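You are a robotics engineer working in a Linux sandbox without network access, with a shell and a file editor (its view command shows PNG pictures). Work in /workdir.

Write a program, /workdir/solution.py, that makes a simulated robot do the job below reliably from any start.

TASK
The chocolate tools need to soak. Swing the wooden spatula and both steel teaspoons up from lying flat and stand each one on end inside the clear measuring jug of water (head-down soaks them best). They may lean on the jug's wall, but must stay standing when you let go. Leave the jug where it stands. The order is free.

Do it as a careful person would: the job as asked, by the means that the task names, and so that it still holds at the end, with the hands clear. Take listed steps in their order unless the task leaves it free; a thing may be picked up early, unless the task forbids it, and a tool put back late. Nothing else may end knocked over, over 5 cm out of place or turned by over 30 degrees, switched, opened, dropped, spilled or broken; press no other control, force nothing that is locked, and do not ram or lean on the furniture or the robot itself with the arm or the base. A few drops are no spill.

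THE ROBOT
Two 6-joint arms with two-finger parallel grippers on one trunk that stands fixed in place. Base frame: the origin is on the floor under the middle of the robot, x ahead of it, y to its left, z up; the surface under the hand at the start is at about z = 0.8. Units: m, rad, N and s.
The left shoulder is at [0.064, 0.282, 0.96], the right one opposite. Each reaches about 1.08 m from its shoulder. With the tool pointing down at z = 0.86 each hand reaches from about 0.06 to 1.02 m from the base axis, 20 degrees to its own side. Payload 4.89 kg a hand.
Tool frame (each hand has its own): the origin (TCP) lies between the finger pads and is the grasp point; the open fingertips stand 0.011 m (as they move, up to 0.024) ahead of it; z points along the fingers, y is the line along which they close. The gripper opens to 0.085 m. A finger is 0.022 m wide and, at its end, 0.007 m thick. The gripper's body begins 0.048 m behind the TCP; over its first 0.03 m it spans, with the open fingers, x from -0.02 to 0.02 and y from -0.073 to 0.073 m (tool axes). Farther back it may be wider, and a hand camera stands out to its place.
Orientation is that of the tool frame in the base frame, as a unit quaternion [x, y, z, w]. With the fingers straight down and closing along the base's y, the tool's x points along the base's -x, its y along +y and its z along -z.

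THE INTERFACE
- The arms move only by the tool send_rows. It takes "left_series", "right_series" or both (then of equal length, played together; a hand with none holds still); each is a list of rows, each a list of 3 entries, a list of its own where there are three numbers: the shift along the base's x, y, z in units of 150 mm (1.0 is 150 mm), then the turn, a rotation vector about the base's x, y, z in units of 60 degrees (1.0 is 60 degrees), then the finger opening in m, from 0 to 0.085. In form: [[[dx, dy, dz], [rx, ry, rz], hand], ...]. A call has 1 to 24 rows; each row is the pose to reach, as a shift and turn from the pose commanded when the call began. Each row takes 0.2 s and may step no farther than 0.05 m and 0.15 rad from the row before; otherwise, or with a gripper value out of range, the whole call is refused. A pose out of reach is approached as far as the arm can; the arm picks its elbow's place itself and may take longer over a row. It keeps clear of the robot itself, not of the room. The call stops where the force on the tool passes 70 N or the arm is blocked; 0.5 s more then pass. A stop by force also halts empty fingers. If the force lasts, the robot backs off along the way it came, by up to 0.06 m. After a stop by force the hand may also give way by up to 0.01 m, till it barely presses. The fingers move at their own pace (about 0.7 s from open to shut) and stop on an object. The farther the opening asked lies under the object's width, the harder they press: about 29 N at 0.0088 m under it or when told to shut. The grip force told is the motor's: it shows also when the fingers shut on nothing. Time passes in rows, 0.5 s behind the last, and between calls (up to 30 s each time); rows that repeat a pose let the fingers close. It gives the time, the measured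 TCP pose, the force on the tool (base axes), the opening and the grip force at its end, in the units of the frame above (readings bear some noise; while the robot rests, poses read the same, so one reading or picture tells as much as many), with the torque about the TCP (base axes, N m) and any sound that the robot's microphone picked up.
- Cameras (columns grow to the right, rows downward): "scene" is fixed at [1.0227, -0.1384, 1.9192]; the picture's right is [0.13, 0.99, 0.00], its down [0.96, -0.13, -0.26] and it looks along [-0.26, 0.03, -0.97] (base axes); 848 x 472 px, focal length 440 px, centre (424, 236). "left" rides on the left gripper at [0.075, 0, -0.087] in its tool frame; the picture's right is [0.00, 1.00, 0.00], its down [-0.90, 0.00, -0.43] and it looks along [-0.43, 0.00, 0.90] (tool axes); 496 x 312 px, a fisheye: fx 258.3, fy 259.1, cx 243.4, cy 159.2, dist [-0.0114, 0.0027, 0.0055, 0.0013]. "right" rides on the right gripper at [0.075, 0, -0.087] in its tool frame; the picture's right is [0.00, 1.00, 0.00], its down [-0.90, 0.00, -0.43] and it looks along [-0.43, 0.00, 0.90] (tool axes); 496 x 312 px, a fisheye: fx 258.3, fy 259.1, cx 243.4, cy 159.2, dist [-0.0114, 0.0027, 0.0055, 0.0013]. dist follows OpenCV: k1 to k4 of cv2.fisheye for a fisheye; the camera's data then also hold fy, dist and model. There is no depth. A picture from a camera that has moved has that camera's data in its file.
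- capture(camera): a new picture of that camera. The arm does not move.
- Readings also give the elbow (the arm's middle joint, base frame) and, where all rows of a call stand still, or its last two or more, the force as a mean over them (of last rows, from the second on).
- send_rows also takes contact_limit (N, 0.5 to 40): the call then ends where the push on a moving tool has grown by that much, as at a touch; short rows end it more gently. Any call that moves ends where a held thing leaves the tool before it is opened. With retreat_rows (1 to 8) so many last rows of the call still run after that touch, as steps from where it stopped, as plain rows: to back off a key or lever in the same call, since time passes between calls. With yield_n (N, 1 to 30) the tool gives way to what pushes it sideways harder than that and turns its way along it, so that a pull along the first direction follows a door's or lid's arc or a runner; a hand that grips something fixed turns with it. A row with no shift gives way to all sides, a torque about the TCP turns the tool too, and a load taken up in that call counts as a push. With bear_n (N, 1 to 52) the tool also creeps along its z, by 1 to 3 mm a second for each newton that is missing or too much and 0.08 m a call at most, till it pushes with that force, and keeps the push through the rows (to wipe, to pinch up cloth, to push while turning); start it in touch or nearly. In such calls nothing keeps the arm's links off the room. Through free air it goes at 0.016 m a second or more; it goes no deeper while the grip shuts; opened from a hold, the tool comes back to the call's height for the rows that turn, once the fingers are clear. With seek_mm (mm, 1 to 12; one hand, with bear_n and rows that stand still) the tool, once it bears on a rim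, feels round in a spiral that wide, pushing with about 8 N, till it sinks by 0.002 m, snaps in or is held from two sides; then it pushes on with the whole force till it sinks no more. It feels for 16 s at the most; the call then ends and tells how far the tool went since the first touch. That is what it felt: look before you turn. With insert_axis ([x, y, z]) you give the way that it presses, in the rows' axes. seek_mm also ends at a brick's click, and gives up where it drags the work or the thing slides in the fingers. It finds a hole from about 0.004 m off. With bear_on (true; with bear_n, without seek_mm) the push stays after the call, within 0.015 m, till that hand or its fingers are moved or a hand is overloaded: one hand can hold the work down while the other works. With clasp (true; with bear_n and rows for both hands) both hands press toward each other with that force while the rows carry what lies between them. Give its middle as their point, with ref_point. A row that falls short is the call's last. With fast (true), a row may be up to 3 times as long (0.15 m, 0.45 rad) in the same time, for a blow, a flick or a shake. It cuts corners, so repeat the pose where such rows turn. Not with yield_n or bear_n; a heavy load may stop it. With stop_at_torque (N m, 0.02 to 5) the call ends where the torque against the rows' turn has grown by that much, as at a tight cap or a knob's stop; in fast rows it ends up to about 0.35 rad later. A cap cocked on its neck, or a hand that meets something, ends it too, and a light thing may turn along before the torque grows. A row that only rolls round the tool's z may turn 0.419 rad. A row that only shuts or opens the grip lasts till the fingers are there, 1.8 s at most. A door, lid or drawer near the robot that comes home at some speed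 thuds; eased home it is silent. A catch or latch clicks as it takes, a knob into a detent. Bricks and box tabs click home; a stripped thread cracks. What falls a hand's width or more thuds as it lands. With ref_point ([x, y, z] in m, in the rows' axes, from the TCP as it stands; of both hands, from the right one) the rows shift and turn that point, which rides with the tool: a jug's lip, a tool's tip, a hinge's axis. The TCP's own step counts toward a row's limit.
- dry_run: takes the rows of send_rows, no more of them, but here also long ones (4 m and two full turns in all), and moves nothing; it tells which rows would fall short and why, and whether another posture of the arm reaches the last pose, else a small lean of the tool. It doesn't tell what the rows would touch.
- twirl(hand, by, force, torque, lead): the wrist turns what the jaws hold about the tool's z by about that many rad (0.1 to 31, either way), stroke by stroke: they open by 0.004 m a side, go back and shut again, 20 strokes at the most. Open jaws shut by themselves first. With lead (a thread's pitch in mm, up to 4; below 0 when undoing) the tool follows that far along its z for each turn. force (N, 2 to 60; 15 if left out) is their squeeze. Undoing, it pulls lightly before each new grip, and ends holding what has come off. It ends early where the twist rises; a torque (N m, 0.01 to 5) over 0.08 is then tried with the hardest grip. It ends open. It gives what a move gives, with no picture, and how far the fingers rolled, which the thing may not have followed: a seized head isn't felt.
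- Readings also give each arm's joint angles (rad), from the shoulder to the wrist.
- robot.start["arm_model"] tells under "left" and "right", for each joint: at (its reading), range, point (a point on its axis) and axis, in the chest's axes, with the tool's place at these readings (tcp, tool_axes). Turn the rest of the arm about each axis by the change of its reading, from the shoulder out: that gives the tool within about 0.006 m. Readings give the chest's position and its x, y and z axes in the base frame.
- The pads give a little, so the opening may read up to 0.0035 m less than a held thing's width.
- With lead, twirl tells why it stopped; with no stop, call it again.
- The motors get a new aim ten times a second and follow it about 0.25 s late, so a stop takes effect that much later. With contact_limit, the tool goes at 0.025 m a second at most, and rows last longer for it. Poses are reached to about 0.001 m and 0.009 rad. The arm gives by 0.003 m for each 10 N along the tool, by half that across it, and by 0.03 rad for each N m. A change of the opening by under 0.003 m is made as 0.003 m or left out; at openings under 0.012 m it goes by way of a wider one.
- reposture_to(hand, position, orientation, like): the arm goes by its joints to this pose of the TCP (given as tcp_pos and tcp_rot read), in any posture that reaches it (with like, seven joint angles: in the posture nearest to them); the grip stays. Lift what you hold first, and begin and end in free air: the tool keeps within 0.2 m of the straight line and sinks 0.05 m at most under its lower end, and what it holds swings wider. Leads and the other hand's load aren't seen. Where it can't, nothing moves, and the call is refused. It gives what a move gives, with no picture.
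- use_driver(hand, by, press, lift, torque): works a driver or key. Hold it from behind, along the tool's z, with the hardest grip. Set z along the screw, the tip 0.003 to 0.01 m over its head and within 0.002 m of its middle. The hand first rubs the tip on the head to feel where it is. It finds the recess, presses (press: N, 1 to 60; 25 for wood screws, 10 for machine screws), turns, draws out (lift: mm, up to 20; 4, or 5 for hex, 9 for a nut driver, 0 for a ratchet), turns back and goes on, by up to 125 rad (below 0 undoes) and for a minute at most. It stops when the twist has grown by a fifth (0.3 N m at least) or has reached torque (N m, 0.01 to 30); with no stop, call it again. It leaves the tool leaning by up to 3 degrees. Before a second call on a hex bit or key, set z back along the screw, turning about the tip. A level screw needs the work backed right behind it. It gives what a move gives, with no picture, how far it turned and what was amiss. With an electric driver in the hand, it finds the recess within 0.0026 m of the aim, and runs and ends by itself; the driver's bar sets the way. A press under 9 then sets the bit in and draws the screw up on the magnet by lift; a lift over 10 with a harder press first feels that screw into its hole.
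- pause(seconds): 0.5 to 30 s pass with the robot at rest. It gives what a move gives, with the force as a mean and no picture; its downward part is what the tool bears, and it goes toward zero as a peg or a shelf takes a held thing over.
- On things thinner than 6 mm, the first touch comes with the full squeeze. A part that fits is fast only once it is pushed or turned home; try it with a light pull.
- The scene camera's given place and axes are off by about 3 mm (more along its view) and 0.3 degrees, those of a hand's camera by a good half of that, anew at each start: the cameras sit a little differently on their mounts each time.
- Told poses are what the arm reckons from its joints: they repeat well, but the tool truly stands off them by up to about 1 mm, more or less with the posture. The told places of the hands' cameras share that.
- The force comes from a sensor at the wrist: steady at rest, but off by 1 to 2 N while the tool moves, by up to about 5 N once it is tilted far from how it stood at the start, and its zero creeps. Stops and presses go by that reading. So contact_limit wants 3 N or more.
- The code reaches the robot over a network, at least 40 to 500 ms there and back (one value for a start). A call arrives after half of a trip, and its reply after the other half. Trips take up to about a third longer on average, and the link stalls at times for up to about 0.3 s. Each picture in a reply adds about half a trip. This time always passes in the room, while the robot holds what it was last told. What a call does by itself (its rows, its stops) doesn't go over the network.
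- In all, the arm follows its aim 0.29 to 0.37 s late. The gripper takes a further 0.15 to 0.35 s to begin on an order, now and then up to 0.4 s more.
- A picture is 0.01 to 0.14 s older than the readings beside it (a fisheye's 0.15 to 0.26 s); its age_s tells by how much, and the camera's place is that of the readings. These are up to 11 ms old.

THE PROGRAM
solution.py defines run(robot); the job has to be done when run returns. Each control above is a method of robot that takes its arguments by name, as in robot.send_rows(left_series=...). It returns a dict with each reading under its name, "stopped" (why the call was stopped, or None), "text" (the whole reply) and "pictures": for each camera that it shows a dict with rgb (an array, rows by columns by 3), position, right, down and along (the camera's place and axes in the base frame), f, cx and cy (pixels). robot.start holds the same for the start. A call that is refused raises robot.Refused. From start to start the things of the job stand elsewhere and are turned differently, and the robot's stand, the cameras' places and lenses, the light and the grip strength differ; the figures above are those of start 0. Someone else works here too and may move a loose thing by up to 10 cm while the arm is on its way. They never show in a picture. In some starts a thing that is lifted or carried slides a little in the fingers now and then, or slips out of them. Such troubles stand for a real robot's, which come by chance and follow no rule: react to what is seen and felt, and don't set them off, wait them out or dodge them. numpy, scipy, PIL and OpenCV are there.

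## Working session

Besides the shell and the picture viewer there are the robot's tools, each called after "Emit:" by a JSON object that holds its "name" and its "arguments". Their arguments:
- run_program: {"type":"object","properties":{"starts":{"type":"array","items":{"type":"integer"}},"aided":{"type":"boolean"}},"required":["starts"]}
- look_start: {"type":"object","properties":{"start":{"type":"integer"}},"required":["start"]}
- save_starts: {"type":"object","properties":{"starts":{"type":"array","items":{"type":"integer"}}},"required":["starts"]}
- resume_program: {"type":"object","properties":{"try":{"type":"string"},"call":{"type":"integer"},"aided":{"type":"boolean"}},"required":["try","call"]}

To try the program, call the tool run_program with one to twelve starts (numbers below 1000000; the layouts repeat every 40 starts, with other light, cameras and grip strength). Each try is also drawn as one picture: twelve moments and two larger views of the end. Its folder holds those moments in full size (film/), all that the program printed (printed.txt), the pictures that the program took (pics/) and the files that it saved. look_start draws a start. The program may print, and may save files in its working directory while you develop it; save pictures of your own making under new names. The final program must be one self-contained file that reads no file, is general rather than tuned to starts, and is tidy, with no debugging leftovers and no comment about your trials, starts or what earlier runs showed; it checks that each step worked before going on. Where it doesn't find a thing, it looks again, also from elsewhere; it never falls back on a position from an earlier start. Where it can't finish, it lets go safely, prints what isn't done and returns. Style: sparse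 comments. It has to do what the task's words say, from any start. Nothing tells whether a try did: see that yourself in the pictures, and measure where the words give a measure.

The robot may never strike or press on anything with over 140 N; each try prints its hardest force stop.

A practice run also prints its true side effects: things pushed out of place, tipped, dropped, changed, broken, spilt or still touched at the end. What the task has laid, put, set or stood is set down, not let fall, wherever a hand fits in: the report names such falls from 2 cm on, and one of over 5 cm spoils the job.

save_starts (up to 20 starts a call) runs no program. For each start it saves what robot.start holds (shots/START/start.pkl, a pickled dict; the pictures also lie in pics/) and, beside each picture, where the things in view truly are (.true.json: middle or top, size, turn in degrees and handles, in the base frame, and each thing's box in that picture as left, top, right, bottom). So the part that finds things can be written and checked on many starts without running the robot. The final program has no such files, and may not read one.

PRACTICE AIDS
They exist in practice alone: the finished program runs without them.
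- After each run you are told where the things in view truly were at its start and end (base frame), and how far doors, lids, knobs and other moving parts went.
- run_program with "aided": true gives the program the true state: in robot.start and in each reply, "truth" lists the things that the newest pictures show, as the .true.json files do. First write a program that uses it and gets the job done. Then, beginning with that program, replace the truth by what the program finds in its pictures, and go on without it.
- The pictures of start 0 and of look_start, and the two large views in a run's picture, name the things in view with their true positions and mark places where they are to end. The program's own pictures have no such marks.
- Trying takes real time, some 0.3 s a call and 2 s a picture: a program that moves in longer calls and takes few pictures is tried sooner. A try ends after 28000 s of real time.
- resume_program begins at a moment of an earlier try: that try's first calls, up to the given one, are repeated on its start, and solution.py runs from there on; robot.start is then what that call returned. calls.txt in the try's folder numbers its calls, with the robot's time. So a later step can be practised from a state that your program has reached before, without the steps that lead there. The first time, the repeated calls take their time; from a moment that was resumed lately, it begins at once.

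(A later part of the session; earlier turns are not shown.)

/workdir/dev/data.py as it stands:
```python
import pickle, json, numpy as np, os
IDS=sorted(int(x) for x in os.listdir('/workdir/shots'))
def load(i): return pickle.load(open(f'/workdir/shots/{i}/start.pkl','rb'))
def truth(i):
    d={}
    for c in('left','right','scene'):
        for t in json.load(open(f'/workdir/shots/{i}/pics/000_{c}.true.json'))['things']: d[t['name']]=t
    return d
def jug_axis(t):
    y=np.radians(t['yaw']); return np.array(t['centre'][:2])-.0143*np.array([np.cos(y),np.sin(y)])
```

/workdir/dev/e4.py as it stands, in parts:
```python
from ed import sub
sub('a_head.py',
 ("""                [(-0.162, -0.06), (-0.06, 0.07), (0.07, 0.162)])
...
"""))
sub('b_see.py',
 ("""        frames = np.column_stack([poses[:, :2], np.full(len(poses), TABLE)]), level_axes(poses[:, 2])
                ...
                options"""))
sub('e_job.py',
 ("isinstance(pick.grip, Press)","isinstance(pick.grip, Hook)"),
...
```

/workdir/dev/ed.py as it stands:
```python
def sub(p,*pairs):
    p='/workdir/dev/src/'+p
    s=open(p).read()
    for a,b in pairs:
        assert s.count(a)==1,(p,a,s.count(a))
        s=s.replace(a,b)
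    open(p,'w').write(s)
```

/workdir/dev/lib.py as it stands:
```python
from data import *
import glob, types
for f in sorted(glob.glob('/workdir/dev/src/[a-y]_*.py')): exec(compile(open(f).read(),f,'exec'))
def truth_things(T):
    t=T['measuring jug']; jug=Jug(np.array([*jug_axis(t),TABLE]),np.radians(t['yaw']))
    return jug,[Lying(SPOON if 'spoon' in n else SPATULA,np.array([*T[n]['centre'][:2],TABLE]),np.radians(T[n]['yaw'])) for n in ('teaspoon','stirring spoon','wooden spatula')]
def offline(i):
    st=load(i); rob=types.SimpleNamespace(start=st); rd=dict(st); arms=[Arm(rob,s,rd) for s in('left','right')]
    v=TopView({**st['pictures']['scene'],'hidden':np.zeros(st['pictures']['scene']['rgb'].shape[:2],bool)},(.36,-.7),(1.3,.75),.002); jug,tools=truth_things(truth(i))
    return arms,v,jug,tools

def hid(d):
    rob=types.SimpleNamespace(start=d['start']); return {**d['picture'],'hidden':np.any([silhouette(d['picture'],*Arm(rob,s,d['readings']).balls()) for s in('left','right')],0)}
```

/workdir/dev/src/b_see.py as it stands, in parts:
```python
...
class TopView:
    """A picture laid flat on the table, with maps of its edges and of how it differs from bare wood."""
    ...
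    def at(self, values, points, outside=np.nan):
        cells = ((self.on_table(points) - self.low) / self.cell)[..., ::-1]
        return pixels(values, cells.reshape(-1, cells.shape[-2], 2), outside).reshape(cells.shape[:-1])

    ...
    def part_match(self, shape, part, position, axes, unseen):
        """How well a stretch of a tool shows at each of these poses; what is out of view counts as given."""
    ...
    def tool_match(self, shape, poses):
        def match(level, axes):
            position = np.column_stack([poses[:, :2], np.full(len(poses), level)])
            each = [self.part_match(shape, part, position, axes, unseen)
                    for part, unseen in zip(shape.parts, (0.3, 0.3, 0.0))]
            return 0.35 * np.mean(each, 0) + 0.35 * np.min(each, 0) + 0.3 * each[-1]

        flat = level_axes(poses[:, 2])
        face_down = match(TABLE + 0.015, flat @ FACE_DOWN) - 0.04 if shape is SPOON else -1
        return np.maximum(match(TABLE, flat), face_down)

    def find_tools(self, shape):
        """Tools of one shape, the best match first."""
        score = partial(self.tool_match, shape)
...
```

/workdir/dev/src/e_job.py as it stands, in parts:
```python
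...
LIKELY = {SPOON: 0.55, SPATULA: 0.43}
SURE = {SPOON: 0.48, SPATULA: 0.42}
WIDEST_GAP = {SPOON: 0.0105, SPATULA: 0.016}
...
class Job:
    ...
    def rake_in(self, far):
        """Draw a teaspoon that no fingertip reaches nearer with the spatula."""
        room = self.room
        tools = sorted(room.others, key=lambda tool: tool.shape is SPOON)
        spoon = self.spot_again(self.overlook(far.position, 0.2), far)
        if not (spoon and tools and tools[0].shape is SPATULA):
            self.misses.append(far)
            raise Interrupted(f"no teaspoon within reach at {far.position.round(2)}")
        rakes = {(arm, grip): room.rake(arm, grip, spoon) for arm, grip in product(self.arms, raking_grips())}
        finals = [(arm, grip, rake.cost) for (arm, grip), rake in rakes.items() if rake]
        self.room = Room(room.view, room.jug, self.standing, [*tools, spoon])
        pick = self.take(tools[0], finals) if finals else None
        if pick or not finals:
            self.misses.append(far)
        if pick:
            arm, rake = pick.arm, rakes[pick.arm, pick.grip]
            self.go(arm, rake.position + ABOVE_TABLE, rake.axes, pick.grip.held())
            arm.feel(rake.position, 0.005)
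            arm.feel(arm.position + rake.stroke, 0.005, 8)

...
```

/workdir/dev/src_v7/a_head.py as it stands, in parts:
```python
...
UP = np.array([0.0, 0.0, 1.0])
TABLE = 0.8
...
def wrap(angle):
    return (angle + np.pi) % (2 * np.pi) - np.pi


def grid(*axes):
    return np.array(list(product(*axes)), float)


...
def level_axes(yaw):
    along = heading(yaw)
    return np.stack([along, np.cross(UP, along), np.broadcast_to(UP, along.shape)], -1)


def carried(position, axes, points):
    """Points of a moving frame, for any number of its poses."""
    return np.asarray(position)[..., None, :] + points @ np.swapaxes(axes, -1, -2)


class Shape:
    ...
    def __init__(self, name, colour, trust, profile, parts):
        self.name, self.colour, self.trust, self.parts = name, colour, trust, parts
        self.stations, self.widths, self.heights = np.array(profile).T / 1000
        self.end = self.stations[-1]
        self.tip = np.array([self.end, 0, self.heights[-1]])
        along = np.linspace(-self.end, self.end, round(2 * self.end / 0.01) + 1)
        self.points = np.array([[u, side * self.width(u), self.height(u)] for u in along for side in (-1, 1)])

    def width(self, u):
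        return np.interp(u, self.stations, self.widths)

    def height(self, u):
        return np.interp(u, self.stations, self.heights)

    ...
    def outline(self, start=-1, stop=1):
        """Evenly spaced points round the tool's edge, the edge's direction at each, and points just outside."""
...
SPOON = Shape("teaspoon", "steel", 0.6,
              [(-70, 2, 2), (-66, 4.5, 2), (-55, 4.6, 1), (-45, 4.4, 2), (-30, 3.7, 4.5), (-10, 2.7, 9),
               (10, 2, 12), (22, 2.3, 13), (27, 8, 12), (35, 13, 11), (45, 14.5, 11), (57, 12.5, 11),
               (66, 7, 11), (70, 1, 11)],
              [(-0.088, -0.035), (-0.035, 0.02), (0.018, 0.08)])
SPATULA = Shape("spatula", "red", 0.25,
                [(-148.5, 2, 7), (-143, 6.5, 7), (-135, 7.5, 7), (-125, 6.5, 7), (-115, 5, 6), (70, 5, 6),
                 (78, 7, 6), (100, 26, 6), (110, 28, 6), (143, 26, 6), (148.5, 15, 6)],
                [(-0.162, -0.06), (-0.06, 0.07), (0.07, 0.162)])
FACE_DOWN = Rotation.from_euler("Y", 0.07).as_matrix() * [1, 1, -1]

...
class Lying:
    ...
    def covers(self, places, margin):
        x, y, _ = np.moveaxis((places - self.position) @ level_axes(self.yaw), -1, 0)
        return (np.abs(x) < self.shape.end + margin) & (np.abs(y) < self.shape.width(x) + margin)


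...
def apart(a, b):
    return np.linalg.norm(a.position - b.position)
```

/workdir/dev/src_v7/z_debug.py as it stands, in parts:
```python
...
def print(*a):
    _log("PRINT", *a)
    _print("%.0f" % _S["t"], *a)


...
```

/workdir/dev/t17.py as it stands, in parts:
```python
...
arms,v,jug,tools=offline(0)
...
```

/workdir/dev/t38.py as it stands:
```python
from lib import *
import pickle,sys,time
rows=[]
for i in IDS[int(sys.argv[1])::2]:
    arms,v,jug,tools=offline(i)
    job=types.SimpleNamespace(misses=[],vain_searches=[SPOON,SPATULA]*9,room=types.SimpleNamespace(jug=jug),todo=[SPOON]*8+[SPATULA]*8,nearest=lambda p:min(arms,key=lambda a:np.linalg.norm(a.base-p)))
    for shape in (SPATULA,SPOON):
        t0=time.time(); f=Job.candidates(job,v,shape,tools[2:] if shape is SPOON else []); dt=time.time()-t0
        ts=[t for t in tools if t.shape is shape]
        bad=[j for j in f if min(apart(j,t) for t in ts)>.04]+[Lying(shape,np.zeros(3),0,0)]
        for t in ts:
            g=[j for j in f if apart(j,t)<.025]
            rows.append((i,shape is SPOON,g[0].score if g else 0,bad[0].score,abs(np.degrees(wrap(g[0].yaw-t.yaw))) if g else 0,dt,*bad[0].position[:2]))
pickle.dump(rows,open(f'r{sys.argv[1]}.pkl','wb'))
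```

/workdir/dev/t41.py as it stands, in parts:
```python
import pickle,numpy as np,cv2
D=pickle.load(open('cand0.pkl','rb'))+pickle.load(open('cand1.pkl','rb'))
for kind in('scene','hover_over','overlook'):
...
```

View /workdir/dev/z.png

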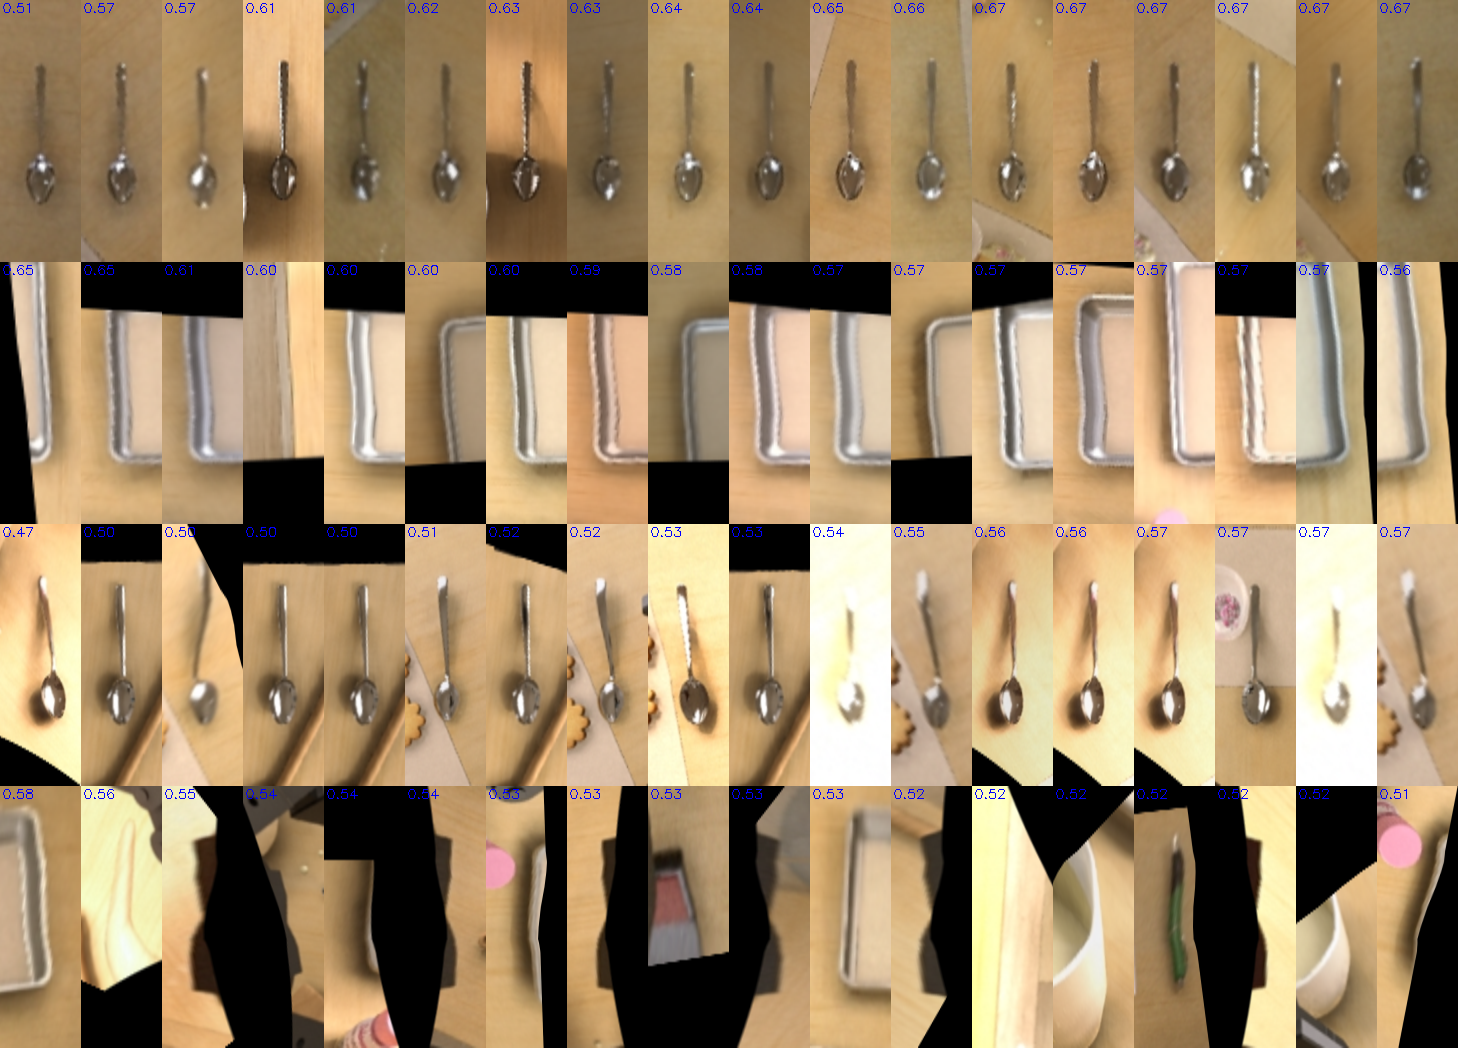

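```bash
cd /workdir/dev; cat > t42.py <<'E'
from lib import *
import pickle,warnings; warnings.simplefilter('ignore')
D=pickle.load(open('cand0.pkl','rb'))+pickle.load(open('cand1.pkl','rb'))
def samp(m,u,v): return ndimage.map_coordinates(np.nan_to_num(m.astype(float)),[(np.asarray(u)+.13)/.002,(np.asarray(v)+.04)/.001],order=1)
def edges(d,lo,hi):
    p,a,_=SPOON.outline(lo,hi); e=samp(d['ec'],p[:,0],p[:,1])*np.cos(2*a)+samp(d['es'],p[:,0],p[:,1])*np.sin(2*a)
    return [e[p[:,1]*s>0].mean() for s in(-1,1)]
def box(d,k,u0,u1,v0,v1):
    u,v=grid(np.linspace(u0,u1,8),np.linspace(v0,v1,3)).T
    return [samp(d[k],u,s*v).mean() for s in(-1,1)]
F={}
for d in D:
    q=edges(d,.022,.036)+edges(d,.057,.07); h=edges(d,.022,.07); hd=edges(d,-.066,.02)
    bowl=box(d,'steel',.036,.054,.006,.01); neck=box(d,'steel',-.03,.012,.009,.013)
    f=dict(score=d['score'],qmin=min(q),qmean=np.mean(q),q2=np.mean(sorted(q)[:2]),shoulder=min(q[:2]),shm=np.mean(q[:2]),tip=min(q[2:]),half=min(h),handle=min(hd),bowl=min(bowl),waist=min(bowl)-max(neck),
      neck=-max(neck),ends=-max(box(d,'busy',-.1,-.082,0,.002)[0],box(d,'busy',.082,.1,0,.004)[0]),seen=np.isfinite(d['steel'][30:100,28:53]).mean())
    for k,v in f.items(): F.setdefault(k,[]).append(v)
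F={k:np.array(v) for k,v in F.items()}; good=np.array([d['good'] for d in D]); scene=np.array([d['kind']=='scene' for d in D])
full=np.array([np.isfinite(d['steel'][30:100,35:45]).mean()>.8 for d in D])
pickle.dump((F,good,scene,full),open('feat.pkl','wb'))
np.set_printoptions(precision=2,suppress=True,linewidth=150)
for k,v in F.items():
    print('%9s'%k,*[('scene' if s else 'hand',np.percentile(v[good&full&(scene==s)],[0,2,50]),np.percentile(v[~good&(scene==s)],[50,98,100])) for s in(True,False)])
for k,v in F.items():
  for w in (.2,.4):
    x=F['score']+w*v
    print('%9s %.1f'%(k,w),*[('%.2f %.2f'%(x[good&full&(scene==s)].min()-x[~good&(scene==s)].max(),np.percentile(x[good&full&(scene==s)],2)-np.percentile(x[~good&(scene==s)],98))) for s in(True,False)],sep=' | ')
E
python t42.py | sed 's/array//g'
```

```text
    score ('scene', ([0.51, 0.62, 0.79]), ([0.48, 0.59, 0.65])) ('hand', ([0.38, 0.52, 0.76]), ([0.45, 0.54, 0.58]))
     qmin ('scene', ([-0.18,  0.08,  0.45]), ([-0.04,  0.35,  0.56])) ('hand', ([-0.29, -0.07,  0.49]), ([0.  , 0.47, 0.65]))
    qmean ('scene', ([0.17, 0.42, 0.65]), ([0.26, 0.55, 0.63])) ('hand', ([0.01, 0.23, 0.65]), ([0.27, 0.64, 0.72]))
       q2 ('scene', ([-0.03,  0.22,  0.52]), ([0.04, 0.41, 0.56])) ('hand', ([-0.14,  0.  ,  0.56]), ([0.03, 0.54, 0.66]))
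 shoulder ('scene', ([-0.18,  0.13,  0.49]), ([0.18, 0.53, 0.68])) ('hand', ([-0.19,  0.01,  0.53]), ([0.04, 0.66, 0.84]))
      shm ('scene', ([-0.03,  0.27,  0.58]), ([0.28, 0.6 , 0.77])) ('hand', ([-0.05,  0.23,  0.61]), ([0.28, 0.73, 0.84]))
      tip ('scene', ([0.04, 0.19, 0.6 ]), ([-0.03,  0.59,  0.76])) ('hand', ([-0.29, -0.01,  0.64]), ([0.  , 0.66, 0.85]))
     half ('scene', ([0.13, 0.34, 0.64]), ([0.22, 0.52, 0.61])) ('hand', ([0.01, 0.14, 0.65]), ([0.11, 0.66, 0.76]))
   handle ('scene', ([0.39, 0.52, 0.79]), ([0.72, 0.93, 0.95])) ('hand', ([0.31, 0.44, 0.81]), ([0.12, 0.83, 0.97]))
     bowl ('scene', ([0.37, 0.4 , 0.6 ]), ([0.46, 0.88, 0.9 ])) ('hand', ([0.  , 0.16, 0.57]), ([0.42, 0.85, 0.89]))
    waist ('scene', ([0.34, 0.36, 0.56]), ([0.1 , 0.83, 0.9 ])) ('hand', ([-0.14,  0.1 ,  0.51]), ([0.19, 0.8 , 0.89]))
     neck ('scene', ([-0.15, -0.11, -0.03]), ([-0.29,  0.  ,  0.  ])) ('hand', ([-0.28, -0.18, -0.05]), ([-0.1,  0. ,  0. ]))
     ends ('scene', ([-0.35, -0.27, -0.  ]), ([-0.17,  0.  ,  0.  ])) ('hand', ([-0.4 , -0.31, -0.  ]), ([-0.01,  0.  ,  0.  ]))
     seen ('scene', ([1., 1., 1.]), ([1., 1., 1.])) ('hand', ([0.81, 0.86, 1.  ]), ([0.74, 1.  , 1.  ]))
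    score 0.2 | -0.16 0.04 | -0.24 -0.02
    score 0.4 | -0.19 0.04 | -0.28 -0.03
     qmin 0.2 | -0.13 0.06 | -0.21 -0.02
     qmin 0.4 | -0.20 0.03 | -0.32 -0.10
    qmean 0.2 | -0.13 0.06 | -0.25 -0.00
    qmean 0.4 | -0.13 0.07 | -0.30 -0.08
       q2 0.2 | -0.12 0.07 | -0.22 -0.02
       q2 0.4 | -0.13 0.07 | -0.32 -0.11
 shoulder 0.2 | -0.12 0.04 | -0.20 -0.03
 shoulder 0.4 | -0.20 0.05 | -0.36 -0.13
      shm 0.2 | -0.11 0.04 | -0.20 -0.02
      shm 0.4 | -0.10 0.03 | -0.31 -0.08
      tip 0.2 | -0.13 0.09 | -0.29 -0.05
      tip 0.4 | -0.13 0.01 | -0.45 -0.14
     half 0.2 | -0.13 0.08 | -0.23 -0.03
     half 0.4 | -0.13 0.09 | -0.32 -0.09
   handle 0.2 | -0.22 -0.01 | -0.32 -0.01
   handle 0.4 | -0.30 -0.10 | -0.44 -0.05
     bowl 0.2 | -0.18 -0.01 | -0.32 -0.04
     bowl 0.4 | -0.25 -0.09 | -0.44 -0.16
    waist 0.2 | -0.10 0.06 | -0.30 -0.05
    waist 0.4 | -0.15 -0.00 | -0.49 -0.18
     neck 0.2 | -0.09 0.10 | -0.20 -0.02
     neck 0.4 | -0.09 0.11 | -0.23 -0.03
     ends 0.2 | -0.14 0.03 | -0.18 -0.03
     ends 0.4 | -0.14 0.02 | -0.20 -0.07
     seen 0.2 | -0.14 0.03 | -0.23 -0.00
     seen 0.4 | -0.14 0.04 | -0.26 -0.01
```

```bash
cd /workdir/dev; cat > t43.py <<'E'
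import pickle,numpy as np,cv2
from scipy.optimize import minimize
F,good,scene,full=pickle.load(open('feat.pkl','rb'))
D=pickle.load(open('cand0.pkl','rb'))+pickle.load(open('cand1.pkl','rb'))
pos={}
for d in D:
    if d['good']: pos.setdefault(d['name'],[]).append(d['pos'])
near=np.array([not d['good'] and any(np.linalg.norm(d['pos']-p)<.11 for p in pos.get(d['name'],[])) for d in D])
use=(good&full)|(~good&~near)
np.set_printoptions(precision=2,suppress=True,linewidth=150)
def report(name,x):
    print('%28s'%name,*[(np.percentile(x[good&use&(scene==s)],[0,1,3,50]),np.percentile(x[~good&use&(scene==s)],[90,97,99,100])) for s in(True,False)])
report('score',F['score'])
def fit(keys):
    X=np.column_stack([F[k] for k in keys]+[np.ones(len(good))])[use]; y=good[use]*2-1.
    r=minimize(lambda w:np.logaddexp(0,-y*(X@w)).sum()+.005*(w[:-1]**2).sum(),np.zeros(X.shape[1])); return r.fun,r.x/r.x[0]
F['waist-']=np.minimum(F['waist']-.35,0); F['q2-']=np.minimum(F['q2']-.25,0); F['half-']=np.minimum(F['half']-.35,0); F['handle-']=np.minimum(F['handle']-.5,0)
keys=['score']; print(fit(keys))
for _ in range(4):
    res=sorted((fit(keys+[k])[0],k) for k in F if k not in keys); print([(round(a),k) for a,k in res[:5]]); keys.append(res[0][1]); w=fit(keys)[1]; print(keys,w)
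    report('+'+keys[-1],np.column_stack([F[k] for k in keys])@w[:-1])
E
python t43.py | sed 's/array//g'
```

```text
                       score (([0.51, 0.59, 0.63, 0.79]), ([0.55, 0.57, 0.6 , 0.65])) (([0.38, 0.5 , 0.55, 0.76]), ([0.5 , 0.53, 0.55, 0.58]))
(np.float64(122.32565845844573), ([ 1.  , -0.58]))
[(83, 'neck'), (95, 'q2'), (96, 'qmin'), (96, 'tip'), (99, 'waist-')]
['score', 'neck'] [ 1.    0.26 -0.53]
                       +neck (([0.5 , 0.57, 0.62, 0.78]), ([0.47, 0.5 , 0.52, 0.59])) (([0.33, 0.47, 0.52, 0.74]), ([0.47, 0.49, 0.53, 0.54]))
[(69, 'qmin'), (69, 'q2'), (72, 'seen'), (72, 'half'), (74, 'q2-')]
['score', 'neck', 'qmin'] [ 1.    0.25  0.14 -0.54]
                       +qmin (([0.54, 0.59, 0.66, 0.84]), ([0.48, 0.52, 0.54, 0.59])) (([0.34, 0.5 , 0.54, 0.81]), ([0.48, 0.5 , 0.53, 0.54]))
[(58, 'seen'), (60, 'handle-'), (65, 'handle'), (67, 'waist-'), (68, 'half')]
['score', 'neck', 'qmin', 'seen'] [ 1.    0.38  0.17  0.18 -0.69]
                       +seen (([0.72, 0.77, 0.84, 1.03]), ([0.62, 0.67, 0.69, 0.75])) (([0.47, 0.66, 0.71, 1.  ]), ([0.6 , 0.64, 0.66, 0.68]))
[(57, 'shoulder'), (57, 'shm'), (57, 'q2-'), (57, 'tip'), (57, 'ends')]
['score', 'neck', 'qmin', 'seen', 'shoulder'] [ 1.    0.38  0.2   0.19 -0.05 -0.7 ]
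                   +shoulder (([0.72, 0.76, 0.84, 1.03]), ([0.62, 0.67, 0.69, 0.75])) (([0.47, 0.66, 0.71, 0.99]), ([0.61, 0.64, 0.66, 0.67]))
```

```bash
cd /workdir/dev; python - <<'E'
from ed import sub
sub('a_head.py',
('''        self.points = np.array([[u, side * self.width(u), self.height(u)] for u in along for side in (-1, 1)])
''','''        self.points = np.array([[u, side * self.width(u), self.height(u)] for u in along for side in (-1, 1)])
        neck = np.linspace(*parts[1], 16)[:-2]
        self.flanks = [np.column_stack([neck, side * (self.width(neck) + 0.008), self.height(neck)]) for side in (-1, 1)]
'''))
sub('b_see.py',
('''            return 0.35 * np.mean(each, 0) + 0.35 * np.min(each, 0) + 0.3 * each[-1]
''','''            beside = [np.nan_to_num(self.at(self.maps[shape.colour], carried(position, axes, flank))).mean(-1)
                      for flank in shape.flanks]
            return 0.35 * np.mean(each, 0) + 0.35 * np.min(each, 0) + 0.3 * each[-1] - 0.26 * np.max(beside, 0)
'''))
sub('e_job.py',
('if not (spoon and tools and tools[0].shape is SPATULA):','if not (spoon and spoon.score > LIKELY[SPOON] and tools and tools[0].shape is SPATULA):'))
E
cat > t38s.py <<'E'
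import pickle,numpy as np
np.set_printoptions(precision=2,suppress=True,linewidth=150)
r=np.array(pickle.load(open('r0.pkl','rb'))+pickle.load(open('r1.pkl','rb')),float)
for s in (1,0):
    x=r[r[:,1]==s]; print(len(x),np.percentile(x[:,2:6],[0,3,50,97,100],axis=0)); print(x[np.argsort(x[:,2])[:5]]); print(x[np.argsort(-x[:,3])[:8:1+s]])
E
export OMP_NUM_THREADS=1 OPENBLAS_NUM_THREADS=1; python t38.py 0 & python t38.py 1; wait; python t38s.py
```

```text
240 [[0.5  0.35 0.   2.5 ]
 [0.62 0.37 0.02 2.65]
 [0.78 0.44 0.46 3.8 ]
 [0.87 0.53 1.41 4.22]
 [0.89 0.59 1.89 5.39]]
[[222.     1.     0.5    0.49   0.06   3.66   1.11   0.43]
 [222.     1.     0.56   0.49   0.19   3.66   1.11   0.43]
 [  3.     1.     0.56   0.49   0.63   2.75   1.21   0.63]
 [265.     1.     0.59   0.41   0.19   3.95   0.36  -0.1 ]
 [ 89.     1.     0.6    0.5    1.72   3.93   0.5    0.16]]
[[221.     1.     0.78   0.59   0.6    3.26   0.52  -0.6 ]
 [ 19.     1.     0.72   0.55   0.02   3.18   0.49   0.13]
 [266.     1.     0.8    0.54   0.66   3.98   1.11   0.45]
 [ 84.     1.     0.82   0.53   0.59   2.97   1.25   0.5 ]]
120 [[0.37 0.3  0.01 1.91]
 [0.44 0.31 0.02 2.  ]
 [0.67 0.39 0.39 2.98]
 [0.8  0.49 2.96 3.22]
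 [0.84 0.52 4.6  3.41]]
[[122.     0.     0.37   0.45   4.6    3.08   1.25  -0.21]
 [221.     0.     0.37   0.39   0.21   3.03   0.52   0.07]
 [ 99.     0.     0.43   0.39   0.58   3.16   0.58   0.21]
 [214.     0.     0.43   0.38   2.77   2.61   1.23   0.31]
 [ 50.     0.     0.44   0.35   0.79   2.93   0.63  -0.14]]
[[134.     0.     0.59   0.52   0.26   3.09   1.22  -0.52]
 [  0.     0.     0.61   0.5    0.28   2.9    1.15   0.42]
 [267.     0.     0.69   0.49   0.36   3.1    0.37  -0.46]
 [ 10.     0.     0.74   0.49   0.39   2.73   1.21   0.47]
 [211.     0.     0.7    0.49   0.44   3.01   1.15   0.36]
 [ 51.     0.     0.59   0.49   0.3    3.06   1.27  -0.51]
 [  4.     0.     0.73   0.47   0.22   3.05   1.23  -0.46]
 [226.     0.     0.84   0.46   0.1    3.18   1.11   0.36]]
```

```bash
cd /workdir/dev; python - <<'E'
from ed import sub
sub('a_head.py',
('''        neck = np.linspace(*parts[1], 16)[:-2]
        self.flanks = [np.column_stack([neck, side * (self.width(neck) + 0.008), self.height(neck)]) for side in (-1, 1)]
''',''),
('''FACE_DOWN = ''','''BESIDE_NECK = np.linspace((-0.035, 0.012, 0.004), (0.012, 0.01, 0.012), 14)
FACE_DOWN = '''))
sub('b_see.py',
('''        def match(level, axes):
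            position = np.column_stack([poses[:, :2], np.full(len(poses), level)])
            each = [self.part_match(shape, part, position, axes, unseen)
                    for part, unseen in zip(shape.parts, (0.3, 0.3, 0.0))]
            beside = [np.nan_to_num(self.at(self.maps[shape.colour], carried(position, axes, flank))).mean(-1)
                      for flank in shape.flanks]
            return 0.35 * np.mean(each, 0) + 0.35 * np.min(each, 0) + 0.3 * each[-1] - 0.26 * np.max(beside, 0)

        flat = level_axes(poses[:, 2])
        face_down = match(TABLE + 0.015, flat @ FACE_DOWN) - 0.04 if shape is SPOON else -1
        return np.maximum(match(TABLE, flat), face_down)
''','''        def match(position, axes):
            each = [self.part_match(shape, part, position, axes, unseen)
                    for part, unseen in zip(shape.parts, (0.3, 0.3, 0.0))]
            return 0.35 * np.mean(each, 0) + 0.35 * np.min(each, 0) + 0.3 * each[-1]

        places, flat = np.column_stack([poses[:, :2], np.full(len(poses), TABLE)]), level_axes(poses[:, 2])
        if shape is SPATULA:
            return match(places, flat)
        # Unlike a tray's rim, a teaspoon's neck has wood on both sides.
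        beside = [self.at(self.maps["steel"], carried(places, flat, BESIDE_NECK * [1, side, 1])) for side in (-1, 1)]
        return (np.maximum(match(places, flat), match(places + 0.015 * UP, flat @ FACE_DOWN) - 0.04)
                - 0.26 * np.nan_to_num(beside).mean(-1).max(0))
'''))
sub('e_job.py',('SURE = {SPOON: 0.48,','SURE = {SPOON: 0.47,'))
E
export OMP_NUM_THREADS=1 OPENBLAS_NUM_THREADS=1; python t38.py 0 & python t38.py 1; wait; python t38s.py; cat t27.py
```

```text
240 [[0.5  0.35 0.   2.43]
 [0.62 0.37 0.02 2.57]
 [0.78 0.44 0.47 3.77]
 [0.87 0.53 1.41 4.14]
 [0.89 0.59 1.93 4.21]]
[[222.     1.     0.5    0.5    0.08   3.77   1.11   0.43]
 [222.     1.     0.56   0.5    0.19   3.77   1.11   0.43]
 [  3.     1.     0.56   0.49   0.63   3.87   1.21   0.63]
 [265.     1.     0.59   0.41   0.12   4.14   0.36  -0.1 ]
 [ 89.     1.     0.6    0.5    1.93   3.77   0.5    0.16]]
[[221.     1.     0.78   0.59   0.6    4.13   0.52  -0.6 ]
 [ 19.     1.     0.72   0.55   0.02   3.67   0.49   0.13]
 [266.     1.     0.8    0.55   0.66   3.95   1.11   0.45]
 [ 84.     1.     0.82   0.53   0.59   3.91   1.25   0.5 ]]
120 [[0.44 0.29 0.   1.88]
 [0.5  0.31 0.04 1.95]
 [0.68 0.4  0.37 2.93]
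 [0.8  0.49 1.56 3.17]
 [0.83 0.52 3.15 3.25]]
[[57.    0.    0.44  0.41  0.88  2.    1.16  0.42]
 [89.    0.    0.46  0.33  0.7   2.87  0.94  0.54]
 [80.    0.    0.49  0.42  0.98  3.    1.24 -0.23]
 [83.    0.    0.49  0.34  2.1   3.09  0.59  0.49]
 [86.    0.    0.51  0.34  0.85  3.01  0.51  0.01]]
[[134.     0.     0.56   0.52   0.31   2.93   1.22  -0.52]
 [267.     0.     0.7    0.49   0.38   3.09   0.37  -0.46]
 [ 55.     0.     0.73   0.49   0.76   2.29   1.1    0.41]
 [  0.     0.     0.6    0.49   0.26   3.13   1.15   0.42]
 [ 51.     0.     0.66   0.49   0.65   1.92   1.27  -0.51]
 [  4.     0.     0.72   0.47   0.25   2.76   1.23  -0.46]
 [203.     0.     0.66   0.47   0.67   2.78   1.14   0.45]
 [211.     0.     0.74   0.47   0.34   3.06   1.15   0.36]]
from lib import *
import sys,re
pat=re.compile(r'(teaspoon|spatula)\((\S+) (\S+) y(\S+) s(\S+?)\)')
def parse(s): return [Lying(SPOON if n=='teaspoon' else SPATULA,np.array([float(x),float(y),TABLE]),np.radians(float(a)),float(sc)) for n,x,y,a,sc in pat.findall(s)]
def old(c,tool,others):
    b=max(c,key=lambda s:s.score-apart(s,tool)); return b if b.score-min(apart(b,tool),.1)>SURE[tool.shape] else None
def new(c,tool,others):
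    def merit(seen):
        moved=np.clip(apart(seen,tool)/0.03-0.5,0,1)
        taken=max((o.covers(seen.points,0.02).mean() for o in others),default=0)
        return seen.score-moved*(0.1+0.2*taken)
    b=max(c,key=merit); return b if merit(b)>SURE[tool.shape] else None
cnt=Counter(); near=[]
for r in sorted(sum([glob.glob('/workdir/runs/'+a+'*') for a in sys.argv[1:]],[])):
    L=open(r+'/log.txt').read().splitlines(); tool=spot=None; known=[]
    for i,l in enumerate(L):
        w=l.split()
        if 'PIC' in w and 'survey' in l: known=[]; nsc=0
        if 'FIND_TOOLS' in w and 'SPOT_AGAIN' not in L[i+1]:
            c=parse(l); known+=[t for t in c[:2] if t.score>LIKELY[t.shape]]
        if 'SURVEY' in w: tool=parse(l)[0]; others=[k for k in known if apart(k,tool)>.005]
        if 'PLAN' in w: spot=(parse(l) or [None])[0]
        if 'rows' in w and w[2].startswith('lay_down/set_down') and spot: tool=spot
        if 'SPOT_AGAIN' in w:
            c=parse(L[i-1]); d=pickle.load(open(r+'/c%03d.pkl'%int(L[i-2].split()[2]),'rb'))
            T=[t for k,t in d['truth'].items() if k in ('LR' if tool.shape is SPOON else 'W')]
            ok=lambda s: 'none' if s is None else 'ok' if any(np.hypot(*(s.position[:2]-t['centre'][:2]))<.012 and abs(wrap(s.yaw-np.radians(t['yaw'])))<.3 for t in T) else 'BAD'
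            a,b=old(c,tool,others),new(c,tool,others); cnt[ok(a),ok(b)]+=1
            if (ok(a),ok(b))!=('ok','ok') or a is not b: print(r[14:],L[i-2].split()[2],ok(a),ok(b),[(round(s.score,2),round(apart(s,tool),3),ok(s)) for s in c])
            if ok(b)=='ok': near.append((b.score,tool.shape.name))
            s=parse(l)
            if s: tool=s[0]
print(cnt)
for n in ('teaspoon','spatula'): print(n,sorted(round(s,2) for s,m in near if m==n)[:15])
```

```bash
cd /workdir/dev; cat > t44.py <<'E'
from lib import *
import pickle,sys,glob,time
part=int(sys.argv[1]); out=[]
files=sorted(glob.glob('../runs/0[12]*/c*.pkl')); rng=np.random.default_rng(1); rng.shuffle(files); n=0; t0=time.time()
for f in files[part::2]:
    d=pickle.load(open(f,'rb')); tag=d['tag'].split('/')[-1]
    if d['camera']=='scene' or tag not in('hover_over','overlook') or len(d['truth'])<4 or (tag!='overlook' and rng.random()<.6): continue
    T=d['truth']; L=[Lying(SPOON if k in 'LR' else SPATULA,np.array([*T[k]['centre'][:2],TABLE]),np.radians(T[k]['yaw'])) for k in 'LRW' if T[k]['centre'][2]<.82]
    p=d['picture']; c=np.array(p['position']); a=np.array(p['along']); mid=c+a*(TABLE-c[2])/min(a[2],-.5)
    v=TopView(hid(d),mid-.3,mid+.3,.001)
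    for shape in (SPOON,SPATULA):
        for t in v.find_tools(shape):
            good=any(s.shape is shape and apart(t,s)<.02 and abs(wrap(t.yaw-s.yaw))<.3 for s in L)
            on=any(s.covers(t.points,.02).mean()>.3 for s in L)
            if good or not on: out.append((f[8:],tag,shape.name,good,round(t.score,2),t.position[:2].round(2).tolist(),round(np.isfinite(v.at(v.grey,t.points)).mean(),2)))
    n+=1
    if time.time()-t0>500: break
print(n); pickle.dump(out,open(f'h{part}.pkl','wb'))
E
export OMP_NUM_THREADS=1 OPENBLAS_NUM_THREADS=1; python t44.py 0 & python t44.py 1; wait; python - <<'E'
import pickle,numpy as np
R=pickle.load(open('h0.pkl','rb'))+pickle.load(open('h1.pkl','rb'))
for n in('teaspoon','spatula'):
    print(n,sorted(float(r[4]) for r in R if r[2]==n and r[3] and r[6]>.8)[:14],sum(r[2]==n and r[3] and r[6]>.8 for r in R))
    for r in sorted((r for r in R if r[2]==n and not r[3]),key=lambda r:-r[4])[:9]: print('  ',r[0],r[1],r[4],r[5],r[6])
E
```

```text
93
92
teaspoon [0.35, 0.48, 0.5, 0.52, 0.56, 0.56, 0.58, 0.58, 0.59, 0.59, 0.6, 0.6, 0.61, 0.62] 105
   019_start83/c029.pkl hover_over 0.55 [0.91, -0.21] 0.63
   026_start176/c023.pkl overlook 0.48 [0.57, 0.07] 0.87
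   026_start161/c013.pkl overlook 0.47 [1.28, 0.33] 0.27
   026_start161/c013.pkl overlook 0.47 [1.26, 0.33] 0.3
   021_start124/c037.pkl hover_over 0.47 [0.61, 0.31] 0.5
   026_start176/c012.pkl overlook 0.47 [0.57, 0.07] 0.93
   026_start173/c057.pkl overlook 0.47 [0.52, 0.48] 0.53
   021_start121/c003.pkl hover_over 0.47 [1.14, 0.3] 0.3
   026_start161/c013.pkl overlook 0.46 [1.3, 0.33] 0.3
spatula [0.48, 0.52, 0.58, 0.59, 0.61, 0.61, 0.62, 0.62, 0.62, 0.63, 0.63, 0.64, 0.64, 0.64] 44
   013_start0/c032.pkl overlook 0.62 [0.94, 0.24] 0.92
   026_start163/c014.pkl hover_over 0.61 [0.92, 0.2] 1.0
   026_start163/c024.pkl overlook 0.6 [0.9, 0.21] 0.81
   026_start163/c035.pkl overlook 0.51 [0.89, 0.21] 0.56
   026_start163/c034.pkl overlook 0.49 [1.13, -0.53] 0.18
   013_start0/c035.pkl overlook 0.48 [0.91, 0.14] 0.76
   026_start163/c026.pkl overlook 0.48 [1.13, -0.53] 0.18
   013_start10/c028.pkl overlook 0.46 [0.63, 0.31] 0.97
   019_start85/c012.pkl hover_over 0.46 [1.26, 0.35] 0.94
```

```bash
cd /workdir/dev; grep -v "  rows" ../runs/026_start163/log.txt | sed -E 's/ t0 z\[0.8, 0.8[0-9]*\]//g; s/J\[[^]]*\] y[-0-9]* t0 z\[[^]]*\]//' | grep -v "FIND_JUG\|RAKE\|FIND_TOOLS .teaspoon" | awk '$1>100 && $1<700' | cut -c1-190; python - <<'E'
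import pickle,cv2,numpy as np
ims=[pickle.load(open('../runs/'+f,'rb'))['picture']['rgb'] for f in('013_start0/c032.pkl','026_start163/c014.pkl','026_start163/c024.pkl','026_start163/c034.pkl')]
cv2.imwrite('z.png',np.vstack([np.hstack(ims[:2]),np.hstack(ims[2:])])[...,::-1])
E
```

```text
 117.8 PRINT Trying again: the left hand did not arrive (stopped in row 13 (left hand): the held thing left the tool; the commanded pose is now the measured one)
 125.3 PIC 8 scene _forced_next/survey L[0.851, 0.317, 0.807] y-52 t2 z[0.8, 0.815]  R[1.05, -0.157, 0.807] y-33 W[0.862, 0.231, 0.821] y-121 t107 z[0.78, 0.861]
 125.3 FIND_TOOLS [spatula(0.862 0.221 y-123 s0.41), spatula(0.913 0.637 y-88 s0.28), spatula(0.586 0.082 y-93 s0.28), spatula(0.471 -0.208 y90 s0.26)] 3.1s
 125.3 SURVEY teaspoon(1.058 -0.165 y-33 s0.79) 10.6s
 139.4 PIC 9 right _forced_next/rake_in/overlook L[0.851, 0.317, 0.807] y-52 t2 z[0.8, 0.815]  R[1.05, -0.157, 0.807] y-33 W[0.862, 0.231, 0.821] y-121 t107 z[0.78, 0.861]
 139.4 SPOT_AGAIN teaspoon(1.049 -0.159 y-34 s0.64) 1.7s
 139.4 PRINT Trying again: no teaspoon within reach at [ 1.06 -0.16  0.8 ]
 147.9 PIC 10 scene _forced_next/survey L[0.851, 0.317, 0.807] y-52 t2 z[0.8, 0.815]  R[1.05, -0.157, 0.807] y-33 W[0.862, 0.231, 0.821] y-121 t107 z[0.78, 0.861]
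 147.9 FIND_TOOLS [spatula(0.862 0.221 y-123 s0.42), spatula(0.586 0.086 y-92 s0.29), spatula(0.471 -0.207 y90 s0.28), spatula(0.441 0.206 y-3 s0.24)] 2.5s
 147.9 SURVEY teaspoon(0.858 0.311 y-52 s0.57) 10.0s
 147.9 PLAN [Grip(left u-0.012 tilt0 rev1 skew10 c0.21), teaspoon(0.738 0.280 y0 s1.00)] 1.1s
 162.2 PIC 11 left _forced_next/take/hover_over L[0.851, 0.317, 0.807] y-52 t2 z[0.8, 0.815]  R[1.05, -0.157, 0.807] y-33 W[0.862, 0.231, 0.821] y-121 t107 z[0.78, 0.861]
 162.2 SPOT_AGAIN teaspoon(0.845 0.322 y-53 s0.66) 3.8s
 197.4 PLAN [Grip(right u-0.033 tilt56 rev0 skew0 c0.04), None] 0.0s
 213.8 PIC 12 right _forced_next/take/hover_over L[0.743, 0.271, 0.807] y-23 t5 z[0.799, 0.815]  R[1.05, -0.157, 0.807] y-33 W[0.89, 0.21, 0.835] y-115 t17 z[0.79, 0.879]
 213.8 SPOT_AGAIN teaspoon(0.742 0.272 y-23 s0.66) 2.5s
 213.8 PLAN [Grip(left u-0.003 tilt0 rev1 skew0 c0.04), teaspoon(0.738 0.280 y0 s1.00)] 1.3s
 234.7 PIC 13 left _forced_next/take/hover_over L[0.743, 0.271, 0.807] y-23 t5 z[0.799, 0.815]  R[1.05, -0.157, 0.807] y-33 W[0.89, 0.21, 0.835] y-115 t17 z[0.79, 0.879]
 234.7 SPOT_AGAIN teaspoon(0.741 0.272 y-23 s0.83) 2.4s
 269.6 PLAN [Grip(right u-0.033 tilt56 rev0 skew0 c0.04), None] 0.0s
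 286.0 PIC 14 right _forced_next/take/hover_over L[0.74, 0.279, 0.807] y0 t5 z[0.799, 0.815]  R[1.05, -0.157, 0.807] y-33 W[0.89, 0.21, 0.835] y-115 t17 z[0.79, 0.879]
 286.0 SPOT_AGAIN teaspoon(0.739 0.279 y-0 s0.71) 2.5s
 306.4 STAND stand(side0 [ 0.7614 -0.2897  0.9238] z[ 0.47 -0.   -0.88] c0.05) 0.0s
 311.6 PRINT Trying again: the right hand did not arrive (stopped in row 18 (right hand): the held thing left the tool; the commanded pose is now the measured one)
 320.2 PIC 15 scene _forced_next/survey L[0.743, 0.093, 0.807] y-79 t13 z[0.797, 0.818]  R[1.05, -0.157, 0.807] y-33 W[0.89, 0.21, 0.835] y-115 t17 z[0.79, 0.879]
 320.2 FIND_TOOLS [spatula(0.893 0.210 y-113 s0.67), spatula(0.586 0.083 y-94 s0.28), spatula(0.961 0.116 y-176 s0.28), spatula(0.472 -0.208 y91 s0.26)] 3.0s
 320.2 SURVEY teaspoon(0.750 0.087 y-77 s0.79) 10.9s
 320.2 PLAN [Grip(left u-0.003 tilt0 rev0 skew-10 c0.11), teaspoon(0.703 0.240 y60 s1.00)] 1.2s
 336.1 PIC 16 left _forced_next/take/hover_over L[0.743, 0.093, 0.807] y-79 t13 z[0.797, 0.818]  R[1.05, -0.157, 0.807] y-33 W[0.89, 0.21, 0.835] y-115 t17 z[0.79, 0.879]
 336.1 SPOT_AGAIN teaspoon(0.743 0.092 y-78 s0.74) 2.4s
 371.2 PRINT Trying again: the left hand was stopped (stopped in row 10 (left hand): the held thing left the tool; the commanded pose is now the measured one)
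 385.6 PIC 17 scene _forced_next/survey L[0.651, 0.251, 0.808] y112 t176 z[0.797, 0.819]  R[1.05, -0.157, 0.807] y-33 W[0.89, 0.21, 0.835] y-115 t17 z[0.79, 0.879]
 385.6 FIND_TOOLS [spatula(0.893 0.210 y-113 s0.69), spatula(0.588 0.067 y90 s0.28), spatula(0.586 0.152 y91 s0.28), spatula(0.474 -0.207 y88 s0.26)] 4.4s
 385.6 SURVEY teaspoon(0.657 0.245 y107 s0.72) 15.4s
 385.6 PLAN [Grip(right u-0.033 tilt51 rev0 skew0 c0.36), None] 0.0s
 402.0 PIC 18 right _forced_next/take/hover_over L[0.651, 0.251, 0.808] y112 t176 z[0.797, 0.819]  R[1.05, -0.157, 0.807] y-33 W[0.89, 0.21, 0.835] y-115 t17 z[0.79, 0.879]
 402.0 SPOT_AGAIN teaspoon(0.650 0.251 y112 s0.66) 2.4s
 422.5 STAND stand(side0 [ 0.7641 -0.2897  0.9218] z[ 0.52 -0.   -0.86] c0.13) 0.0s
 429.0 PIC 19 right _forced_next/put_in/look_at_jug L[0.704, -0.21, 1.039] y180 t117 z[0.974, 1.105]  R[1.05, -0.157, 0.807] y-33 W[0.89, 0.21, 0.835] y-115 t17 z[0.79, 0.879]
 429.0 FIND_SLIP [-0.004, 0.064] 0.1s
 429.0 STAND stand(side0 [ 0.7641 -0.289   0.9196] z[ 0.46 -0.   -0.89] c0.12) 0.0s
 446.9 PIC 20 right _forced_next/put_in/lower L[0.772, -0.289, 0.873] y-179 t97 z[0.803, 0.944]  R[1.05, -0.157, 0.807] y-33 W[0.89, 0.21, 0.835] y-115 t17 z[0.79, 0.879]
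 459.5 PIC 21 right _forced_next/put_in/let_go/look_at_jug L[0.784, -0.29, 0.872] y179 t107 z[0.803, 0.941]  R[1.05, -0.157, 0.807] y-33 W[0.89, 0.21, 0.835] y-115 t17 z[0.79, 0.879]
 459.5 FIND_STANDING [-0.013, 0.851] 0.0s
 465.9 PIC 22 scene _forced_next/survey L[0.784, -0.29, 0.872] y179 t107 z[0.803, 0.941]  R[1.05, -0.157, 0.807] y-33 W[0.89, 0.21, 0.835] y-115 t17 z[0.79, 0.879]
 465.9 FIND_TOOLS [spatula(0.893 0.209 y-113 s0.68), spatula(0.961 0.116 y-176 s0.28), spatula(0.471 -0.207 y90 s0.28), spatula(0.587 0.069 y90 s0.27)] 3.1s
 479.0 PIC 23 right _forced_next/survey/sweep/overlook L[0.784, -0.29, 0.872] y179 t107 z[0.803, 0.941]  R[1.05, -0.157, 0.807] y-33 W[0.89, 0.21, 0.835] y-115 t17 z[0.79, 0.879]
 487.6 PIC 24 right _forced_next/survey/sweep/overlook L[0.784, -0.29, 0.872] y179 t107 z[0.803, 0.941]  R[1.05, -0.157, 0.807] y-33 W[0.89, 0.21, 0.835] y-115 t17 z[0.79, 0.879]
 501.1 PIC 25 left _forced_next/survey/sweep/overlook L[0.784, -0.29, 0.872] y179 t107 z[0.803, 0.941]  R[1.05, -0.157, 0.807] y-33 W[0.89, 0.21, 0.835] y-115 t17 z[0.79, 0.879]
 514.3 PIC 26 right _forced_next/survey/sweep/overlook L[0.784, -0.29, 0.872] y179 t107 z[0.803, 0.941]  R[1.05, -0.157, 0.807] y-33 W[0.89, 0.21, 0.835] y-115 t17 z[0.79, 0.879]
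 522.9 PIC 27 right _forced_next/survey/sweep/overlook L[0.784, -0.29, 0.872] y179 t107 z[0.803, 0.941]  R[1.05, -0.157, 0.807] y-33 W[0.89, 0.21, 0.835] y-115 t17 z[0.79, 0.879]
 537.5 PIC 28 left _forced_next/survey/sweep/overlook L[0.784, -0.29, 0.872] y179 t107 z[0.803, 0.941]  R[1.05, -0.157, 0.807] y-33 W[0.89, 0.21, 0.835] y-115 t17 z[0.79, 0.879]
 537.5 SURVEY spatula(0.893 0.209 y-113 s0.68) 107.6s
 537.5 PLAN [Grip(left u-0.035 tilt30 rev0 skew20 c0.55), None] 0.0s
 548.2 PIC 29 left _forced_next/take/hover_over L[0.784, -0.29, 0.872] y179 t107 z[0.803, 0.941]  R[1.05, -0.157, 0.807] y-33 W[0.89, 0.21, 0.835] y-115 t17 z[0.79, 0.879]
 548.2 FIND_TOOLS [spatula(0.891 0.214 y-114 s0.64), spatula(1.011 -0.047 y111 s0.32), spatula(0.823 0.399 y-28 s0.29), spatula(1.118 -0.051 y149 s0.28)] 1.8s
 548.2 SPOT_AGAIN spatula(0.891 0.214 y-114 s0.64) 1.8s
 559.2 PRINT Trying again: the fingers did not meet the table
 568.7 PIC 30 scene _forced_next/survey L[0.784, -0.29, 0.872] y179 t107 z[0.803, 0.941]  R[1.05, -0.157, 0.807] y-33 W[0.89, 0.21, 0.835] y-115 t17 z[0.79, 0.879]
 568.7 FIND_TOOLS [spatula(0.893 0.210 y-113 s0.67), spatula(0.903 0.231 y-112 s0.29), spatula(0.960 0.115 y-176 s0.28), spatula(0.586 0.085 y-92 s0.27)] 2.8s
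 581.2 PIC 31 right _forced_next/survey/sweep/overlook L[0.784, -0.29, 0.872] y179 t107 z[0.803, 0.941]  R[1.05, -0.157, 0.807] y-33 W[0.89, 0.21, 0.835] y-115 t17 z[0.79, 0.879]
 589.9 PIC 32 right _forced_next/survey/sweep/overlook L[0.784, -0.29, 0.872] y179 t107 z[0.803, 0.941]  R[1.05, -0.157, 0.807] y-33 W[0.89, 0.21, 0.835] y-115 t17 z[0.79, 0.879]
 604.0 PIC 33 left _forced_next/survey/sweep/overlook L[0.784, -0.29, 0.872] y179 t107 z[0.803, 0.941]  R[1.05, -0.157, 0.807] y-33 W[0.89, 0.21, 0.835] y-115 t17 z[0.79, 0.879]
 617.5 PIC 34 right _forced_next/survey/sweep/overlook L[0.784, -0.29, 0.872] y179 t107 z[0.803, 0.941]  R[1.05, -0.157, 0.807] y-33 W[0.89, 0.21, 0.835] y-115 t17 z[0.79, 0.879]
 626.0 PIC 35 right _forced_next/survey/sweep/overlook L[0.784, -0.29, 0.872] y179 t107 z[0.803, 0.941]  R[1.05, -0.157, 0.807] y-33 W[0.89, 0.21, 0.835] y-115 t17 z[0.79, 0.879]
 640.2 PIC 36 left _forced_next/survey/sweep/overlook L[0.784, -0.29, 0.872] y179 t107 z[0.803, 0.941]  R[1.05, -0.157, 0.807] y-33 W[0.89, 0.21, 0.835] y-115 t17 z[0.79, 0.879]
 640.2 SURVEY spatula(0.893 0.210 y-113 s0.67) 111.8s
 640.2 PLAN [Grip(left u0.030 tilt0 rev0 skew0 c0.00), spatula(0.738 0.080 y260 s1.00)] 1.4s
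 651.1 PIC 37 left _forced_next/take/hover_over L[0.784, -0.29, 0.872] y179 t107 z[0.803, 0.941]  R[1.05, -0.157, 0.807] y-33 W[0.89, 0.21, 0.835] y-115 t17 z[0.79, 0.879]
 651.1 FIND_TOOLS [spatula(0.891 0.215 y-114 s0.75), spatula(0.920 0.289 y70 s0.39), spatula(0.901 0.238 y-115 s0.34), spatula(0.958 0.121 y-175 s0.29)] 1.9s
 651.1 SPOT_AGAIN spatula(0.891 0.215 y-114 s0.75) 1.9s
 677.3 PRINT Trying again: the left hand did not arrive (stopped in row 4 (left hand): the held thing left the tool; the commanded pose is now the measured one)
 688.5 PIC 38 scene _forced_next/survey L[0.784, -0.29, 0.872] y179 t107 z[0.803, 0.941]  R[1.05, -0.157, 0.807] y-33 W[0.736, 0.068, 0.806] y-99 t20 z[0.79, 0.821]
 688.5 FIND_TOOLS [spatula(0.741 0.062 y-99 s0.77), spatula(0.750 0.101 y79 s0.31), spatula(0.758 -0.165 y106 s0.28), spatula(0.587 0.071 y91 s0.28)] 2.2s
```

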